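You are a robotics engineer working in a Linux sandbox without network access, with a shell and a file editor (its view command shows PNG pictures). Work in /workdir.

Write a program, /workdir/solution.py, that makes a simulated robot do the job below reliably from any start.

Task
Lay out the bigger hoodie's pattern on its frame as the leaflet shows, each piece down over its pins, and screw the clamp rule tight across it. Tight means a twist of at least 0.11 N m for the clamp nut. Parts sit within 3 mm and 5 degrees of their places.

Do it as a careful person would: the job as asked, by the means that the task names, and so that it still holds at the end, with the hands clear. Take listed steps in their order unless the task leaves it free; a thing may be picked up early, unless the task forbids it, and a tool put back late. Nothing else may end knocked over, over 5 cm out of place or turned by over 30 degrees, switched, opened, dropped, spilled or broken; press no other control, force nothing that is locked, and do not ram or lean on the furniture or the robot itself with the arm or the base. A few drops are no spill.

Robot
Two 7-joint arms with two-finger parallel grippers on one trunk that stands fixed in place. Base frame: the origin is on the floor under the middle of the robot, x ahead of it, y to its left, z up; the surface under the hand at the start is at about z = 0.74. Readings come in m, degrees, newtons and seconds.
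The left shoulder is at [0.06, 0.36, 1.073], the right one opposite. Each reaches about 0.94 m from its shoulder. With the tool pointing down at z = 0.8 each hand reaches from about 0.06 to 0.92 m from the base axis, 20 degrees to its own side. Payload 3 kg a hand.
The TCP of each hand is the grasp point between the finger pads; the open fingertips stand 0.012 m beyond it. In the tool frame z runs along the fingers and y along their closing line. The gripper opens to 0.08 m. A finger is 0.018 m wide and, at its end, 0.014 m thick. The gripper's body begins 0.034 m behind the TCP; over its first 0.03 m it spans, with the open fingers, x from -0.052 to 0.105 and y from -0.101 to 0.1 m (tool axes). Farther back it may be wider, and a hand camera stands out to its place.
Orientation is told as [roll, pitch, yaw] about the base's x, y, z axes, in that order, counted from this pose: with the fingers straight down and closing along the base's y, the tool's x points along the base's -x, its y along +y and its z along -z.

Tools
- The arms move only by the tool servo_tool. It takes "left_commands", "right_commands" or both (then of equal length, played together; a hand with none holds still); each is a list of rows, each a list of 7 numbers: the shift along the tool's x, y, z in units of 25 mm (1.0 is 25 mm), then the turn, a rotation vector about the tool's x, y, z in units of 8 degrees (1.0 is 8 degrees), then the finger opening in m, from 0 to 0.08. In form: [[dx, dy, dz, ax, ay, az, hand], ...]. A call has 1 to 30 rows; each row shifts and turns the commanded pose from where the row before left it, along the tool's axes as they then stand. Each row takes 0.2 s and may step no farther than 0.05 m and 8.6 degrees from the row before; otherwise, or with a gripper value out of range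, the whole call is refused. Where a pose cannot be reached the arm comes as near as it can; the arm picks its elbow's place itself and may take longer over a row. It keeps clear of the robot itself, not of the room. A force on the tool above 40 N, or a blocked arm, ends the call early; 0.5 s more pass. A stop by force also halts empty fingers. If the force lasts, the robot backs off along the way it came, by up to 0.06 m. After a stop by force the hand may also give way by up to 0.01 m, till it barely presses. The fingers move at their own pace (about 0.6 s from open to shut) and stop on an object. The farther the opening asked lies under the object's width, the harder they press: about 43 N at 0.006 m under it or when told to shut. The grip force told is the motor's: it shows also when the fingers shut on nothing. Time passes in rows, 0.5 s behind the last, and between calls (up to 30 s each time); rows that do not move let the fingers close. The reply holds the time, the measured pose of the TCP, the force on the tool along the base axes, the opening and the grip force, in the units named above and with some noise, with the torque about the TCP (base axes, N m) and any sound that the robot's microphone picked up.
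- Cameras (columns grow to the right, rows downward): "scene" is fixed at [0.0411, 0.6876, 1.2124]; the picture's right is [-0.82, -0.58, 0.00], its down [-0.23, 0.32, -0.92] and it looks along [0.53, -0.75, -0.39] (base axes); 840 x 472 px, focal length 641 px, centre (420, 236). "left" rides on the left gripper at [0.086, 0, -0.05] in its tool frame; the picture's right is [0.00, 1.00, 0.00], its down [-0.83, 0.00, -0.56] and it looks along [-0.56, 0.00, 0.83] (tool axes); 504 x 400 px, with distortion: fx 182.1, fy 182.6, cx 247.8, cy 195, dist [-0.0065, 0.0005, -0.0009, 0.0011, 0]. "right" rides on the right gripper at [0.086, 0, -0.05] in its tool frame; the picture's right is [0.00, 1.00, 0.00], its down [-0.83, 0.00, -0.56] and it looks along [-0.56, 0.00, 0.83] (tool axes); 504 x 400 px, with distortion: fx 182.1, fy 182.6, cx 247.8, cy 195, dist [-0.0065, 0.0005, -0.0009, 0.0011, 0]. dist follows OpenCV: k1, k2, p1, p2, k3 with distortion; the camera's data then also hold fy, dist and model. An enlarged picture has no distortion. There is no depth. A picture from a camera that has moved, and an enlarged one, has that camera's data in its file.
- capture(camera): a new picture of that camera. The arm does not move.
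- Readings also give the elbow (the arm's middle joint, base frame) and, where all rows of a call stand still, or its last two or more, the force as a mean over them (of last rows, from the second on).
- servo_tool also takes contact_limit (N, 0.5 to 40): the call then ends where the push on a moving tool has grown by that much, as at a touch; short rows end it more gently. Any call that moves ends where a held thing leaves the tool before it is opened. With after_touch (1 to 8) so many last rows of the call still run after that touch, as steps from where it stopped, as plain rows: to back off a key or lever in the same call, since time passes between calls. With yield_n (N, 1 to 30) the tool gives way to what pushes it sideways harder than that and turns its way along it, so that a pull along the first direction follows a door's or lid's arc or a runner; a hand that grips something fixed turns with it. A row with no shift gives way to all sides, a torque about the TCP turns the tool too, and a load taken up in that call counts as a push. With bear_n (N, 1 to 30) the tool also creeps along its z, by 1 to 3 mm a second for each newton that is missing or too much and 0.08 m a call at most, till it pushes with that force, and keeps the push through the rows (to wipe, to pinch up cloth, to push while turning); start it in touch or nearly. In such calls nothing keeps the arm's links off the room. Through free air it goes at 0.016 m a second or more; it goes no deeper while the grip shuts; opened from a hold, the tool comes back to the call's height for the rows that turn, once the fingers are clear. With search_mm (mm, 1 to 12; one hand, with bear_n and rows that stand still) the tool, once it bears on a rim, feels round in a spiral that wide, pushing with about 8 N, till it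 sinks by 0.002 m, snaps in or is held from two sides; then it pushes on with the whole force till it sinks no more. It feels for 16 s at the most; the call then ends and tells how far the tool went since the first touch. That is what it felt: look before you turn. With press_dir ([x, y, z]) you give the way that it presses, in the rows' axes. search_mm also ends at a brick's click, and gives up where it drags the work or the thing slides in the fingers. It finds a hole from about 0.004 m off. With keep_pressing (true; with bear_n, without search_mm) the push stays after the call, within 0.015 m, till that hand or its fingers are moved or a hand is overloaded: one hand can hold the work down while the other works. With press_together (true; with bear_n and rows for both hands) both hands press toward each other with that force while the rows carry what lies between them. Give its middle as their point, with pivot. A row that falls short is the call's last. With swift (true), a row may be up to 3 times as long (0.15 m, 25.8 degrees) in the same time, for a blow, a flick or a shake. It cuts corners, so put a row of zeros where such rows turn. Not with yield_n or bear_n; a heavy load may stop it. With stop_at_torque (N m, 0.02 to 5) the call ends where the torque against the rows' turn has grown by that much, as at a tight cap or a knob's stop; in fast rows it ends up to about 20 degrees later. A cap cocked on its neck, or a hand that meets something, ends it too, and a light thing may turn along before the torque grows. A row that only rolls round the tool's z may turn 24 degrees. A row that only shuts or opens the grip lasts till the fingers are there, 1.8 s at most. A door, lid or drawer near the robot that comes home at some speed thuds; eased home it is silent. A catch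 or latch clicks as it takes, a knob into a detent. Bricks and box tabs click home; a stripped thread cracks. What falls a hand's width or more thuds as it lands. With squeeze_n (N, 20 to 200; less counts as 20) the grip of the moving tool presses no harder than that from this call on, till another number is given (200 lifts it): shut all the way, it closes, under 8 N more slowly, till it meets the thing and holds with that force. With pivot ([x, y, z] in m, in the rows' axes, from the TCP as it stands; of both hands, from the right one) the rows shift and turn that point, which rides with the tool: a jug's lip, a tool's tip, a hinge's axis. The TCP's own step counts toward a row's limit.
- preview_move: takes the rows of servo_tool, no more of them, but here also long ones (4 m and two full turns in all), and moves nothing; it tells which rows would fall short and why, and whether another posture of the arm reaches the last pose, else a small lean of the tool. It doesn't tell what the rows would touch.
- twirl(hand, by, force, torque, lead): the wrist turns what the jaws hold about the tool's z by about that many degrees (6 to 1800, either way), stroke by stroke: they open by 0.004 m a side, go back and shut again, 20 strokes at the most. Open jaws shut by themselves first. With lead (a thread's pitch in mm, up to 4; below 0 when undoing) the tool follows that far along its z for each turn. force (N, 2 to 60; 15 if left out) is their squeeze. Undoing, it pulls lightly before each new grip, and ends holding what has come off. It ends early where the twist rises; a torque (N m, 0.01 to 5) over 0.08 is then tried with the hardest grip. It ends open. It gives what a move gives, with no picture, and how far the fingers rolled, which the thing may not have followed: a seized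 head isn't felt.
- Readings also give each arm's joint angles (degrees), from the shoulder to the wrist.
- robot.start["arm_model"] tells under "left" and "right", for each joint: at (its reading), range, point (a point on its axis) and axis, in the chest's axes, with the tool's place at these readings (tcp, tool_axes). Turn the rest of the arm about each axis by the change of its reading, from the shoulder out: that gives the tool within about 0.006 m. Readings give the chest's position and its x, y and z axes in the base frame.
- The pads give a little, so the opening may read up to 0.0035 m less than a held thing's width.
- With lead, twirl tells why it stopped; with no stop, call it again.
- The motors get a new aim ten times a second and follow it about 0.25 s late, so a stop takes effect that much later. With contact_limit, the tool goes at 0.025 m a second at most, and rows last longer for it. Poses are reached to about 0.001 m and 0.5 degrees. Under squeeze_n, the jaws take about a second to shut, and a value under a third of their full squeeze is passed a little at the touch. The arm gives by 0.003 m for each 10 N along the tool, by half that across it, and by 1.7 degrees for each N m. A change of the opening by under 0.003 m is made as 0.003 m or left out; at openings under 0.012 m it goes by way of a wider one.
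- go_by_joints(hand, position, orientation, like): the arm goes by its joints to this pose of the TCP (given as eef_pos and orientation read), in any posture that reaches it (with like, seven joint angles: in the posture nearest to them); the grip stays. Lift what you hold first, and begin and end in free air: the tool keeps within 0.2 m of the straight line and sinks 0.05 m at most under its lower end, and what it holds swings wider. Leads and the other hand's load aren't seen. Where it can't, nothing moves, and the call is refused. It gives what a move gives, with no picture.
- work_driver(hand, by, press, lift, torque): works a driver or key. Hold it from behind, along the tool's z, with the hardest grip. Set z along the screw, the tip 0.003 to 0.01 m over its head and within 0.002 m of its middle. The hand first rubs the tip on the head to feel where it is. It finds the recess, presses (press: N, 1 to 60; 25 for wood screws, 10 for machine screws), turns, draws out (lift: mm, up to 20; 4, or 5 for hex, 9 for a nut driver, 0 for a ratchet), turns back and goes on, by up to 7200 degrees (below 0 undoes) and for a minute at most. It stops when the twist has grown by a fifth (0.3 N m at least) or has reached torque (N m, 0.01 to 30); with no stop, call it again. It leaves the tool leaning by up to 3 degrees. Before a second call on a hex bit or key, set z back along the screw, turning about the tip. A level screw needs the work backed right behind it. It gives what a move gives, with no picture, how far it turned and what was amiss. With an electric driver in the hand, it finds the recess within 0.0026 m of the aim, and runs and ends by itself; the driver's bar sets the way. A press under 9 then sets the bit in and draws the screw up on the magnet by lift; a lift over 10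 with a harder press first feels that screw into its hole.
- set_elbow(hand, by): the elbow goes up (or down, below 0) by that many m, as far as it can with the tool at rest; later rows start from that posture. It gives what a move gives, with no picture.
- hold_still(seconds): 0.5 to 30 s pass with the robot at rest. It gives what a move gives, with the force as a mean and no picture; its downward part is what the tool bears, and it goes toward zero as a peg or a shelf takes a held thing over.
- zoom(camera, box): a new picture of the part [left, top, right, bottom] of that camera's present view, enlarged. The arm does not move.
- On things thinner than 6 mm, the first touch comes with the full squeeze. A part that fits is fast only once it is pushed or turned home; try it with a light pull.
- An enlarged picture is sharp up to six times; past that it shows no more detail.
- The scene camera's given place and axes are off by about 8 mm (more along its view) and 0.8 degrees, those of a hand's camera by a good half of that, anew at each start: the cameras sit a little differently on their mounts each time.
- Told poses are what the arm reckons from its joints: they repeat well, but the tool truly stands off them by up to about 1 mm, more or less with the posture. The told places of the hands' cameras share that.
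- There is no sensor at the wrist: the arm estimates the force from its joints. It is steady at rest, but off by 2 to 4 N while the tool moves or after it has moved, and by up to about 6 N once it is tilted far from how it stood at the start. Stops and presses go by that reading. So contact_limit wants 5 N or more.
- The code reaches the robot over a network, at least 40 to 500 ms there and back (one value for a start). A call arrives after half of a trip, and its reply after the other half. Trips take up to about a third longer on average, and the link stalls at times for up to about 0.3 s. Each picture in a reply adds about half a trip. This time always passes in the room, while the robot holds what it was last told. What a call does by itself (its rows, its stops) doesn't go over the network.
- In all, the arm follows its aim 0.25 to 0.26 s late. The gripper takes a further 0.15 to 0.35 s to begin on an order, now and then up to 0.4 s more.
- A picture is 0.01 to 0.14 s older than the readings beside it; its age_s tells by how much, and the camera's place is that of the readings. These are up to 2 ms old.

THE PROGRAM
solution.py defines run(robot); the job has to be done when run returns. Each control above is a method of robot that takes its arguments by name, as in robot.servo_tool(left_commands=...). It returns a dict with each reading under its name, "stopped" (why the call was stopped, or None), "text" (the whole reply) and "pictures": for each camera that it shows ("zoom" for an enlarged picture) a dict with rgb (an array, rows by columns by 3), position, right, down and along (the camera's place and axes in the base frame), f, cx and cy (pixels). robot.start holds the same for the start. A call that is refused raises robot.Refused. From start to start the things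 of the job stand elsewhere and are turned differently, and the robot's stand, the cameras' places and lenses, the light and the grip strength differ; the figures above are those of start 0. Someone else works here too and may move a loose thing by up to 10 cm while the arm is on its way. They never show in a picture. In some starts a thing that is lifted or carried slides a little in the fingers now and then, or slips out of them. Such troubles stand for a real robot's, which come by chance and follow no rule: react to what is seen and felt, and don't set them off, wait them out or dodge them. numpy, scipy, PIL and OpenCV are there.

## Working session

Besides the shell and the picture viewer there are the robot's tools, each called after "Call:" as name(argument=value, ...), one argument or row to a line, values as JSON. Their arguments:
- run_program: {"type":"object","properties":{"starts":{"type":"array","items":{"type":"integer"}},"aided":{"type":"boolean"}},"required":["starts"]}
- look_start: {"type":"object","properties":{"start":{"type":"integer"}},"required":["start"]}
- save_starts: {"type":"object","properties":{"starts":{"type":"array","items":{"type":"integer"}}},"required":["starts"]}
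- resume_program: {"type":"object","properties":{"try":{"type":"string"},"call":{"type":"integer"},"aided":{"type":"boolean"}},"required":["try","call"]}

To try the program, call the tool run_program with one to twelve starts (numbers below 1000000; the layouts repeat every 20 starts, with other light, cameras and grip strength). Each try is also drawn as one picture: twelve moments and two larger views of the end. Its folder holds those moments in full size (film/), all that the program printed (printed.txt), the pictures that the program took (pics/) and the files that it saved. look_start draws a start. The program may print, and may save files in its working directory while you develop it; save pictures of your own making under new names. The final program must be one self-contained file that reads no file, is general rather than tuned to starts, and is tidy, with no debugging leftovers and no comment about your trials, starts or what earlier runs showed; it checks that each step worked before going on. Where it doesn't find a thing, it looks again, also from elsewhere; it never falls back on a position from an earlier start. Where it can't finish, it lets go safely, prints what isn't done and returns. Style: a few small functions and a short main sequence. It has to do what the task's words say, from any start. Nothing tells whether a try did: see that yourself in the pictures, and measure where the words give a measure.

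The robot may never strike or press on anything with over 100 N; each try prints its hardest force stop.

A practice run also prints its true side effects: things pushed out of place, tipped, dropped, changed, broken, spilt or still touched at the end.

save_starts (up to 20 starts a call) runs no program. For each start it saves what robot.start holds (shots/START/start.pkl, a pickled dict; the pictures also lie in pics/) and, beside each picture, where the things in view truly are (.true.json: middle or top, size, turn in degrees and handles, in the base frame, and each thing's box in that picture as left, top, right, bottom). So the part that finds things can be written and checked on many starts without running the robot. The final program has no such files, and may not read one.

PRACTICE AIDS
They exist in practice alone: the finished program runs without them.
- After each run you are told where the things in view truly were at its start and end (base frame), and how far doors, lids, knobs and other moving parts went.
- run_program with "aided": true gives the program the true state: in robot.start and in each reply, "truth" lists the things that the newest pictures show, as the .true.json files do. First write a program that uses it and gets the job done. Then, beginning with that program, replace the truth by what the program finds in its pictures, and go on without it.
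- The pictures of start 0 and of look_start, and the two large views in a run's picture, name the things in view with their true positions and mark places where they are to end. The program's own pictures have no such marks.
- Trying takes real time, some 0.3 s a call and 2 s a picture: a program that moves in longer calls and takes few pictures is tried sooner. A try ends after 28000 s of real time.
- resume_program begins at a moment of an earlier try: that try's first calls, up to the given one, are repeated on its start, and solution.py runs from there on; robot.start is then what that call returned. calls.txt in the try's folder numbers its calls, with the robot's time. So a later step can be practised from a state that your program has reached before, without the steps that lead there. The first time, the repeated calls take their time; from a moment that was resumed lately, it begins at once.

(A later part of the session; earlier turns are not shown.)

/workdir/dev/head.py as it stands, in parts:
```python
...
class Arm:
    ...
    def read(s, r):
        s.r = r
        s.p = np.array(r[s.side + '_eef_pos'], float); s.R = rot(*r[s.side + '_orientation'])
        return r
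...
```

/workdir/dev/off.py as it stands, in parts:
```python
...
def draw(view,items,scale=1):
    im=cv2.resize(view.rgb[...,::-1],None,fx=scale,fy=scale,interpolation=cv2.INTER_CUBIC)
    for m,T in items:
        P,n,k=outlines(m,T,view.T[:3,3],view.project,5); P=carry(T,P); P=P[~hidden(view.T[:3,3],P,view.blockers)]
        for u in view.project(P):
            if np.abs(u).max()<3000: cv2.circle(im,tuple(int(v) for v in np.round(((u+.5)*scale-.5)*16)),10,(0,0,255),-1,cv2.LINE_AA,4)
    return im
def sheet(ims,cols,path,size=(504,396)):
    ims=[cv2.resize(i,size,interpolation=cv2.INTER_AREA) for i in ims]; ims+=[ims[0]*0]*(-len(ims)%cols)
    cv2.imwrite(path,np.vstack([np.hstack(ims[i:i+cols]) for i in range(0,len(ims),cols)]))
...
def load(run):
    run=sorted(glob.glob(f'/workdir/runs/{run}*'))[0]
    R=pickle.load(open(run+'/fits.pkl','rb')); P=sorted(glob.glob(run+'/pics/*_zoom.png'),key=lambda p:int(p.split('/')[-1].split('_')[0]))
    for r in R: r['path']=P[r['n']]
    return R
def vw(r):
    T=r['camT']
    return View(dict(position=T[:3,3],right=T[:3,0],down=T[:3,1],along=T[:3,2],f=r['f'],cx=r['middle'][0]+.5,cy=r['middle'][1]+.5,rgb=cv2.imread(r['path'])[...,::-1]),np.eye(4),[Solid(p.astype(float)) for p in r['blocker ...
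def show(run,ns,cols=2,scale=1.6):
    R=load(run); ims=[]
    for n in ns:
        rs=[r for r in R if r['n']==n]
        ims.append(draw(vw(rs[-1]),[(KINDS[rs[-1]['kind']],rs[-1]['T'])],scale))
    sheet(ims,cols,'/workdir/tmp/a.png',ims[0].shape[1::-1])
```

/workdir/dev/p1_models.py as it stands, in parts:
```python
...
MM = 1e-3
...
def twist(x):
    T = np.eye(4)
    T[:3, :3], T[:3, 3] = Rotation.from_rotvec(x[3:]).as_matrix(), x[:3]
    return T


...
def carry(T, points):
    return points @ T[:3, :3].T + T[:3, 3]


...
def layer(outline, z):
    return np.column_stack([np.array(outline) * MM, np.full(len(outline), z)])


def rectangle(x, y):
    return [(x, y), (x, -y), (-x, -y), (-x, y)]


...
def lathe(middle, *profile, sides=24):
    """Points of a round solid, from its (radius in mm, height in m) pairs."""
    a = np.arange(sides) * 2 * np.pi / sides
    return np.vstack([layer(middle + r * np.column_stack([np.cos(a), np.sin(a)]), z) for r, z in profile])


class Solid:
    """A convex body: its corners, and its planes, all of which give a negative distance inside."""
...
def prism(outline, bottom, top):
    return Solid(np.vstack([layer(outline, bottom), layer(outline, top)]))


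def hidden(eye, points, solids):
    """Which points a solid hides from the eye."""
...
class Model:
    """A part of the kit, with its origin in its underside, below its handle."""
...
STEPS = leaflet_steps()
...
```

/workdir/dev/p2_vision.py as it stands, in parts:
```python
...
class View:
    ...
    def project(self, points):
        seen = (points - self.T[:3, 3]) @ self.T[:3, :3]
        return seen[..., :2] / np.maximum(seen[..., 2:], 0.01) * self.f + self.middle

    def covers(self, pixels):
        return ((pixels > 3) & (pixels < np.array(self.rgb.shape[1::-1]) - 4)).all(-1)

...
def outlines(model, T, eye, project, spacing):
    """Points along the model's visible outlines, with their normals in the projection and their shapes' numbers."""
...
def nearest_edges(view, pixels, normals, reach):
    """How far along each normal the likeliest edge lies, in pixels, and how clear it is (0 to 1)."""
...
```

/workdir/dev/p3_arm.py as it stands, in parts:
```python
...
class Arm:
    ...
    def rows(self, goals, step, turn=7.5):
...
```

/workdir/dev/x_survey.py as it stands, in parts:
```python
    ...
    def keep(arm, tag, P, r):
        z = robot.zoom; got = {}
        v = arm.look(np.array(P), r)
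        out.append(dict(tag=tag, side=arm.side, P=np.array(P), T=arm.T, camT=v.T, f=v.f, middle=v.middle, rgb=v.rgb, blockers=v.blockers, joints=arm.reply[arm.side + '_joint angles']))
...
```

```bash
cd /workdir && cat runs/012*/log.txt; python3 -c "
exec(open('dev/off.py').read()); show('012',[1,3,5,7,9,11,13,15,17,19,21,23],4,1)"
```

```text
1 (80, 0, 24) 0 frame 0.84 [622.8 -40.7 766.3] rel 0.65 [78.8 -0.2 1.4 0.0 0.0 0.3] (-124.60 -67.40 141.90 65.40 40.90 60.20 15.40)
3 (80, 0, 60) 0 frame 0.89 [622.7 -40.9 766.1] rel 0.69 [79.8 -0.2 0.1 -0.1 0.1 0.1] (-123.20 -63.90 140.00 67.10 40.40 62.60 15.30)
5 (100, 0, 75) 0 frame 0.85 [622.5 -40.6 766.1] rel 0.61 [79.6 -0.1 0.2 0.1 0.3 0.2] (-126.60 -66.40 139.70 59.10 39.90 66.90 16.60)
7 (40, 0, 40) 0 frame 0.92 [622.8 -40.7 766.1] rel 0.58 [79.7 -0.3 0.8 -0.6 -1.1 0.4] (-117.70 -59.70 140.60 79.20 41.40 56.20 13.70)
9 (0, 0, 35) 0 frame 0.88 [622.9 -41.0 765.9] rel 0.62 [80.7 -0.1 0.1 -0.4 -0.2 0.1] (-111.80 -55.50 139.60 89.50 43.10 51.80 12.50)
11 (70, 0, 45) (0, 0, -60) frame 0.90 [622.8 -41.1 766.3] rel 0.86 [78.7 0.7 1.5 1.3 0.9 -0.5] (-123.40 -62.70 142.90 70.10 38.60 59.60 -44.30)
13 (60, -60, 45) (0, 0, -90) frame 0.94 [622.0 -41.0 766.6] rel 0.82 [79.3 -0.2 0.6 0.2 0.3 0.0] (-122.30 -69.30 141.00 57.70 40.40 65.10 -68.10)
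15 (60, 20, 40) (0, 0, -90) frame 0.93 [622.6 -41.2 766.2] rel 0.63 [79.3 -0.3 0.2 0.1 -0.0 0.2] (-119.60 -61.60 139.00 76.90 43.00 57.70 -78.60)
17 (60, 0, 45) (0, 0, 60) frame 0.86 [622.3 -40.9 766.3] rel 0.86 [78.4 -1.4 1.9 -1.9 1.2 1.1] (-111.60 -71.50 122.80 72.00 60.10 67.10 68.30)
19 (50, 40, 45) (0, 0, 80) frame 0.89 [622.1 -40.7 766.0] rel 0.82 [79.1 -0.5 1.0 -0.7 0.6 0.4] (-108.00 -69.70 120.10 81.80 63.20 65.60 81.90)
21 (0, 0, 70) (0, 0, -140) frame 0.97 [622.6 -40.8 766.2] rel 0.88 [79.3 -0.0 0.4 1.3 0.0 0.1] (-114.00 -49.60 142.60 90.90 36.00 52.10 -124.30)
23 (10, 0, 80) (0, 0, -170) frame 0.90 [622.5 -41.0 766.5] rel 0.80 [79.4 0.3 0.8 0.4 -0.8 0.2] (-115.90 -49.40 143.60 88.60 34.00 53.50 -153.20)
25 (-20, 0, 60) (0, -20, 0) frame 0.93 [621.6 -41.5 765.4] rel 0.56 [79.8 -0.0 0.8 0.0 -1.3 0.4] (-87.60 -62.70 121.20 104.40 64.60 36.00 4.70)
```

View /workdir/tmp/a.png

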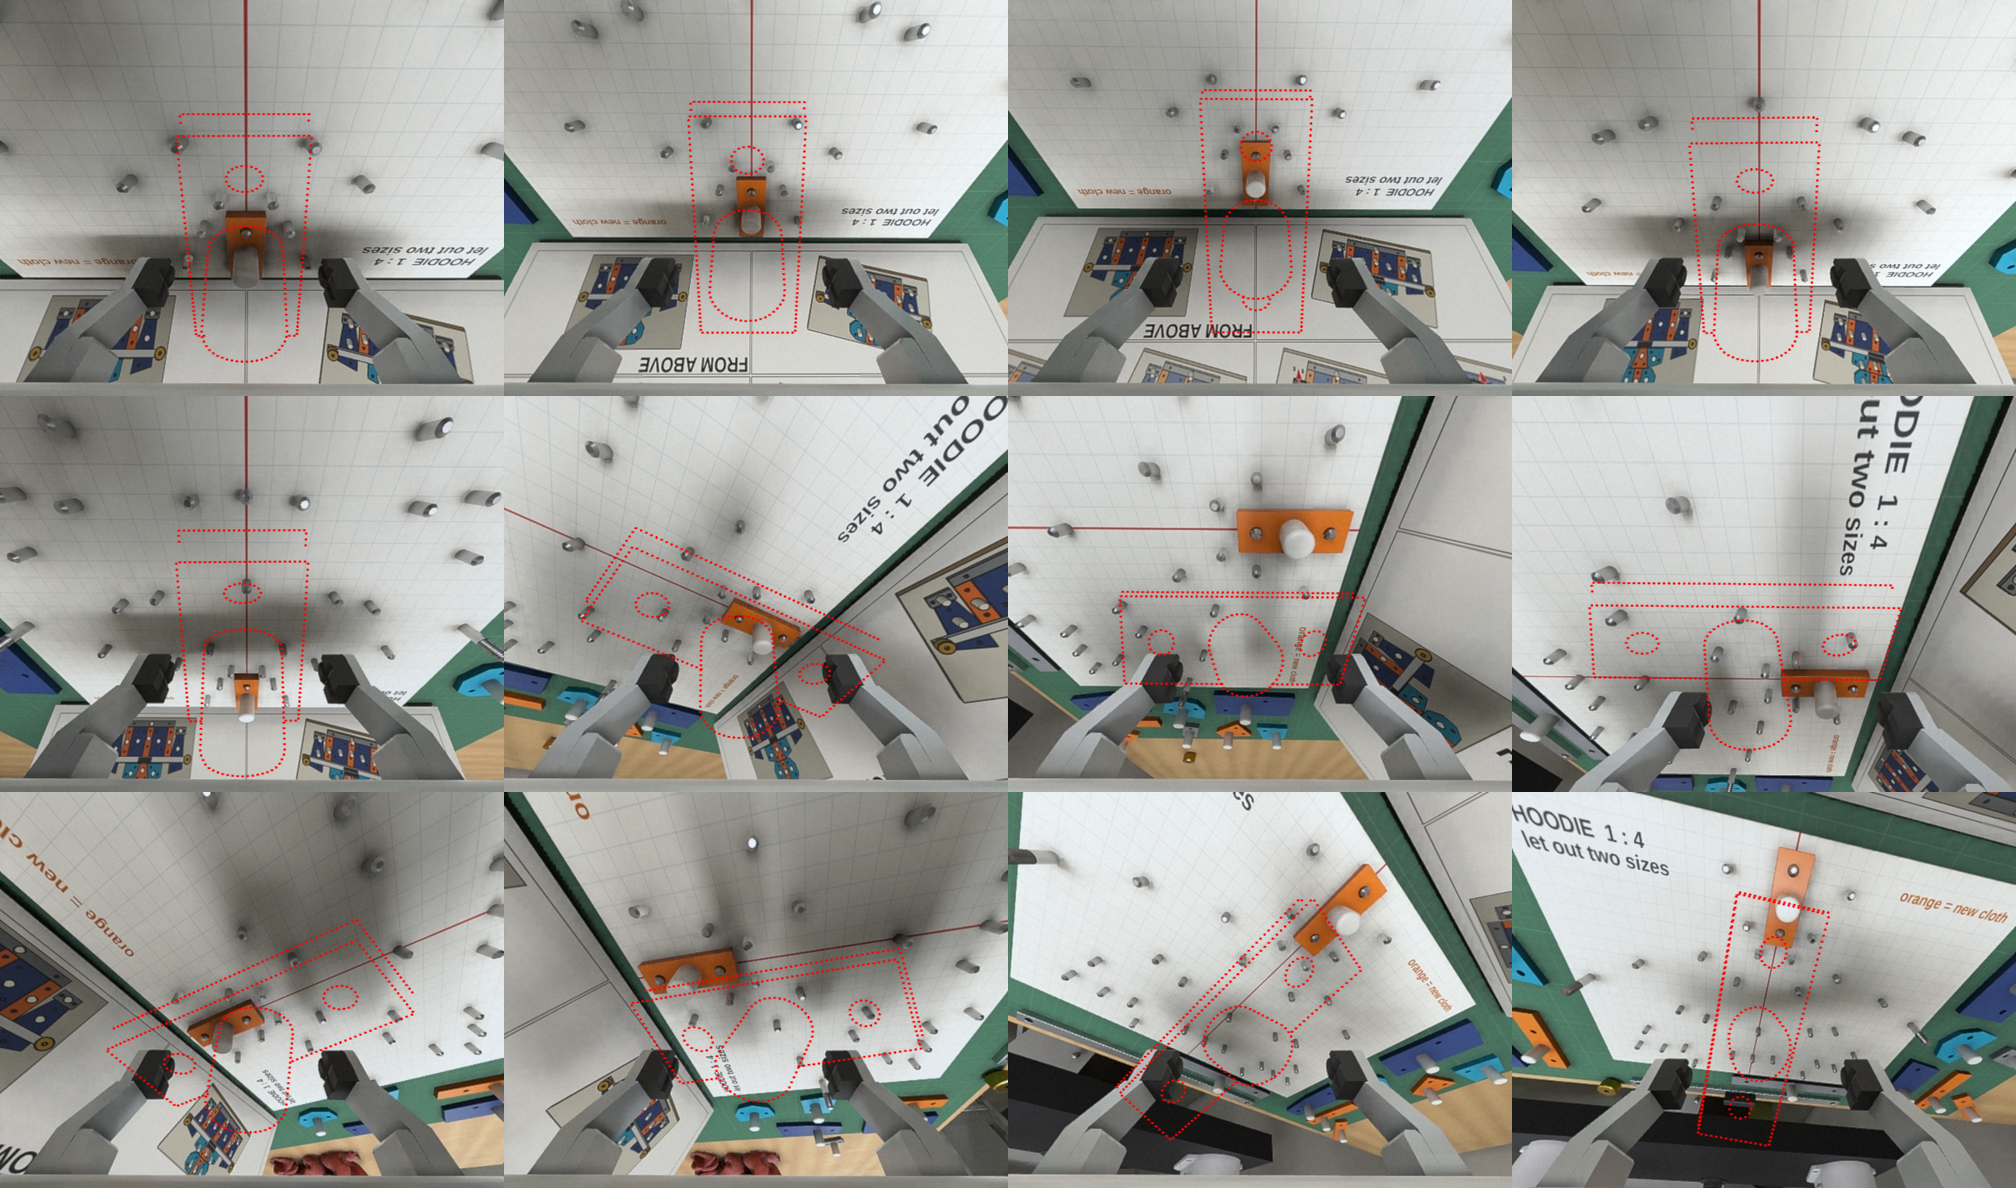

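```bash
cd /workdir && sed -i "s#P=sorted(glob.glob(run+'/pics/\*_zoom.png'),#P=sorted([p for p in glob.glob(run+'/pics/*_zoom.png') if '/000_' not in p],#" dev/off.py && cat >> dev/off.py <<'EOF'
from scipy.optimize import least_squares
def geofit(make,geo,pairs,reaches=(8,6,4,3,2.5,2.5),prior=0.3,free=(1,1,1,1,1,1)):
    """pairs: lists of (view, T) per object instance. make(geo)->Model"""
    geo=np.array(geo,float); g0=geo.copy(); per=np.zeros((len(pairs),6)); free=np.array(free)
    for reach in reaches:
        m=make(geo); rows=[]
        for i,vs in enumerate(pairs):
            for v,T0 in vs:
                T=T0@twist(per[i]); eye=v.T[:3,3]
                P,n,k=outlines(m,T,eye,v.project,3); px=v.project(carry(T,P)); keep=v.covers(px)&~hidden(eye,carry(T,P),v.blockers)
                tw=P*(1,1,-1)+(0,0,m.face); keep&=(k!=1)|(np.abs(((v.project(carry(T,tw))-px)*n).sum(1))>2*reach+1)
                if keep.sum()<10: continue
                P,n,k,px=P[keep],n[keep],k[keep],px[keep]; d,c=nearest_edges(v,px,n,reach)
                # barycentric carry: nearest two shape vertices
                J=[]
                idx=[]
                for p,kk in zip(P,k):
                    S=m.shapes[kk]; h=cv2.convexHull(v.project(carry(T,S)).astype(np.float32),returnPoints=False)[:,0]; a,b=S[h],S[np.roll(h,-1)]
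                    t=np.clip(((p-a)*(b-a)).sum(1)/(((b-a)**2).sum(1)+1e-15),0,1); j=np.linalg.norm(a+(b-a)*t[:,None]-p,axis=1).argmin(); off=sum(len(s) for s in m.shapes[:kk]); idx.append((off+h[j],off+np.roll(h,-1)[j],t[j]))
                idx=np.array(idx); rows.append((i,v,T0,idx[:,0].astype(int),idx[:,1].astype(int),idx[:,2:],n,px+d[:,None]*n,c))
        M=6*len(pairs)
        def res(z):
            S=np.vstack(make(z[M:]).shapes); Z=z[:M].reshape(-1,6)
            return np.concatenate([((v.project(carry(T0@twist(Z[i]*MM),S[a]*(1-t)+S[b]*t))-q)*n).sum(1)*c for i,v,T0,a,b,t,n,q,c in rows]+[(z[M:]-g0)*prior,(Z*(1-free)*100+Z*0.01).ravel()])
        r=least_squares(res,np.r_[per.ravel()/MM,geo],loss='cauchy',f_scale=max(.5,reach/4),max_nfev=8,diff_step=None)
        per=r.x[:M].reshape(-1,6)*MM; geo=r.x[M:]
    return geo,per,np.median(abs(r.fun))
EOF
cat > dev/t7.py <<'EOF'
exec(open('/workdir/dev/off.py').read())
R=load('012'); pairs=[]
for n in range(1,26,2):
    r=[r for r in R if r['n']==n][0]; F=[r for r in R if r['n']==n-1][0]['T']; pairs.append((vw(r),F@STEPS[0][1]))
def make(g):
    t,L,W,hr,hd,kr,kt,kc,kx=g
    faces=[layer(rectangle(L,W),z) for z in (t*MM,0)]; rims=[lathe((s*hd,0),(hr,t*MM)) for s in (1,-1)]
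    knob=lathe((kx,0),(kr,t*MM),(kr,(kt-kc)*MM),(kr-kc*.6,kt*MM))
    return Model('g',faces+[knob]+rims[:0],[prism(rectangle(L,W),0,t*MM),Solid(knob)],t*MM)
for free in [(1,1,0,0,0,1),(1,1,1,1,1,1)]:
    geo,per,med=geofit(make,[5,26.5,10,2.9,17.5,6.5,21,1,0],[pairs],free=free); print(geo,per/MM,med)
m=make(geo)
sheet([draw(v,[(m,T@twist(per[0]))],1.3) for v,T in [pairs[i] for i in (0,3,4,6,7,9)]],3,'tmp/a.png',(655,515))
EOF
python3 dev/t7.py
```

```text
[ 5.   26.91 10.19  2.9  17.5   6.3  20.71  0.91  0.66] [[-0.57 -0.01 -0.   -0.    0.    1.73]] 0.0
[ 5.37 27.09 10.23  2.9  17.5   6.33 21.12  0.35  0.31] [[-0.6   0.03 -0.44 18.46 16.22 -5.92]] 0.0
```

View /workdir/tmp/a.png

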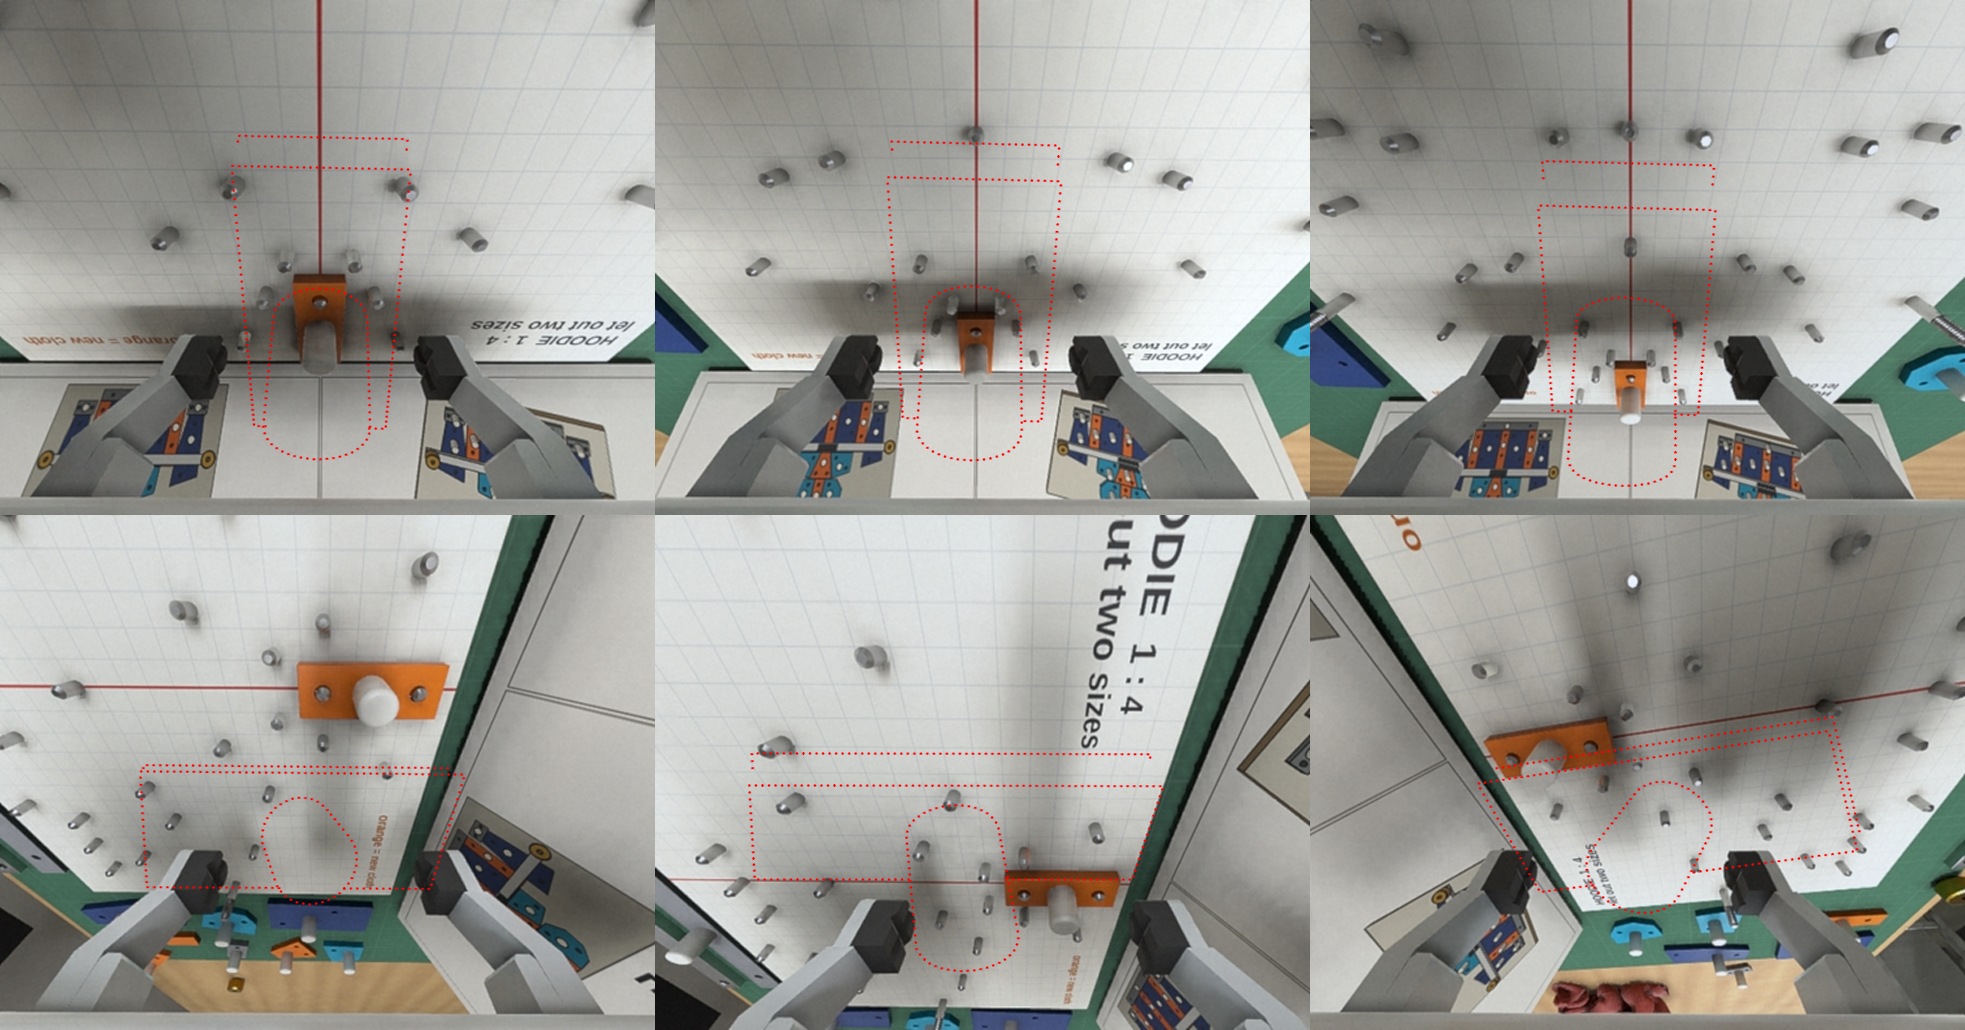

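```bash
cd /workdir; ls; ls dev; wc -l dev/*.py
```

```text
dev
pics
runs
shots
solution.py
start0
tmp
base.py
build.sh
cal.pkl
calib0.pkl
calib0.py
cam.py
data0.pkl
data1.pkl
fix0.pkl
geo0.py
geo1.py
geo2.py
head.py
off.py
p1_models.py
p1_old.py
p2_old.py
p2_vision.py
p3_arm.py
p4_bench.py
p5_job.py
p9_log.py
seg0.py
t1.py
t2.py
t3.py
t4.py
t5.py
t6.py
t7.py
vis0.py
x_prev.py
x_probe.py
x_survey.py
   26 dev/base.py
   62 dev/calib0.py
   26 dev/cam.py
   56 dev/geo0.py
   38 dev/geo1.py
   45 dev/geo2.py
   64 dev/head.py
   66 dev/off.py
  220 dev/p1_models.py
  179 dev/p1_old.py
  147 dev/p2_old.py
  192 dev/p2_vision.py
   83 dev/p3_arm.py
  201 dev/p4_bench.py
  171 dev/p5_job.py
   28 dev/p9_log.py
   10 dev/seg0.py
   28 dev/t1.py
    7 dev/t2.py
   22 dev/t3.py
   36 dev/t4.py
   16 dev/t5.py
    8 dev/t6.py
   13 dev/t7.py
   67 dev/vis0.py
    8 dev/x_prev.py
   21 dev/x_probe.py
   29 dev/x_survey.py
 1869 total
```

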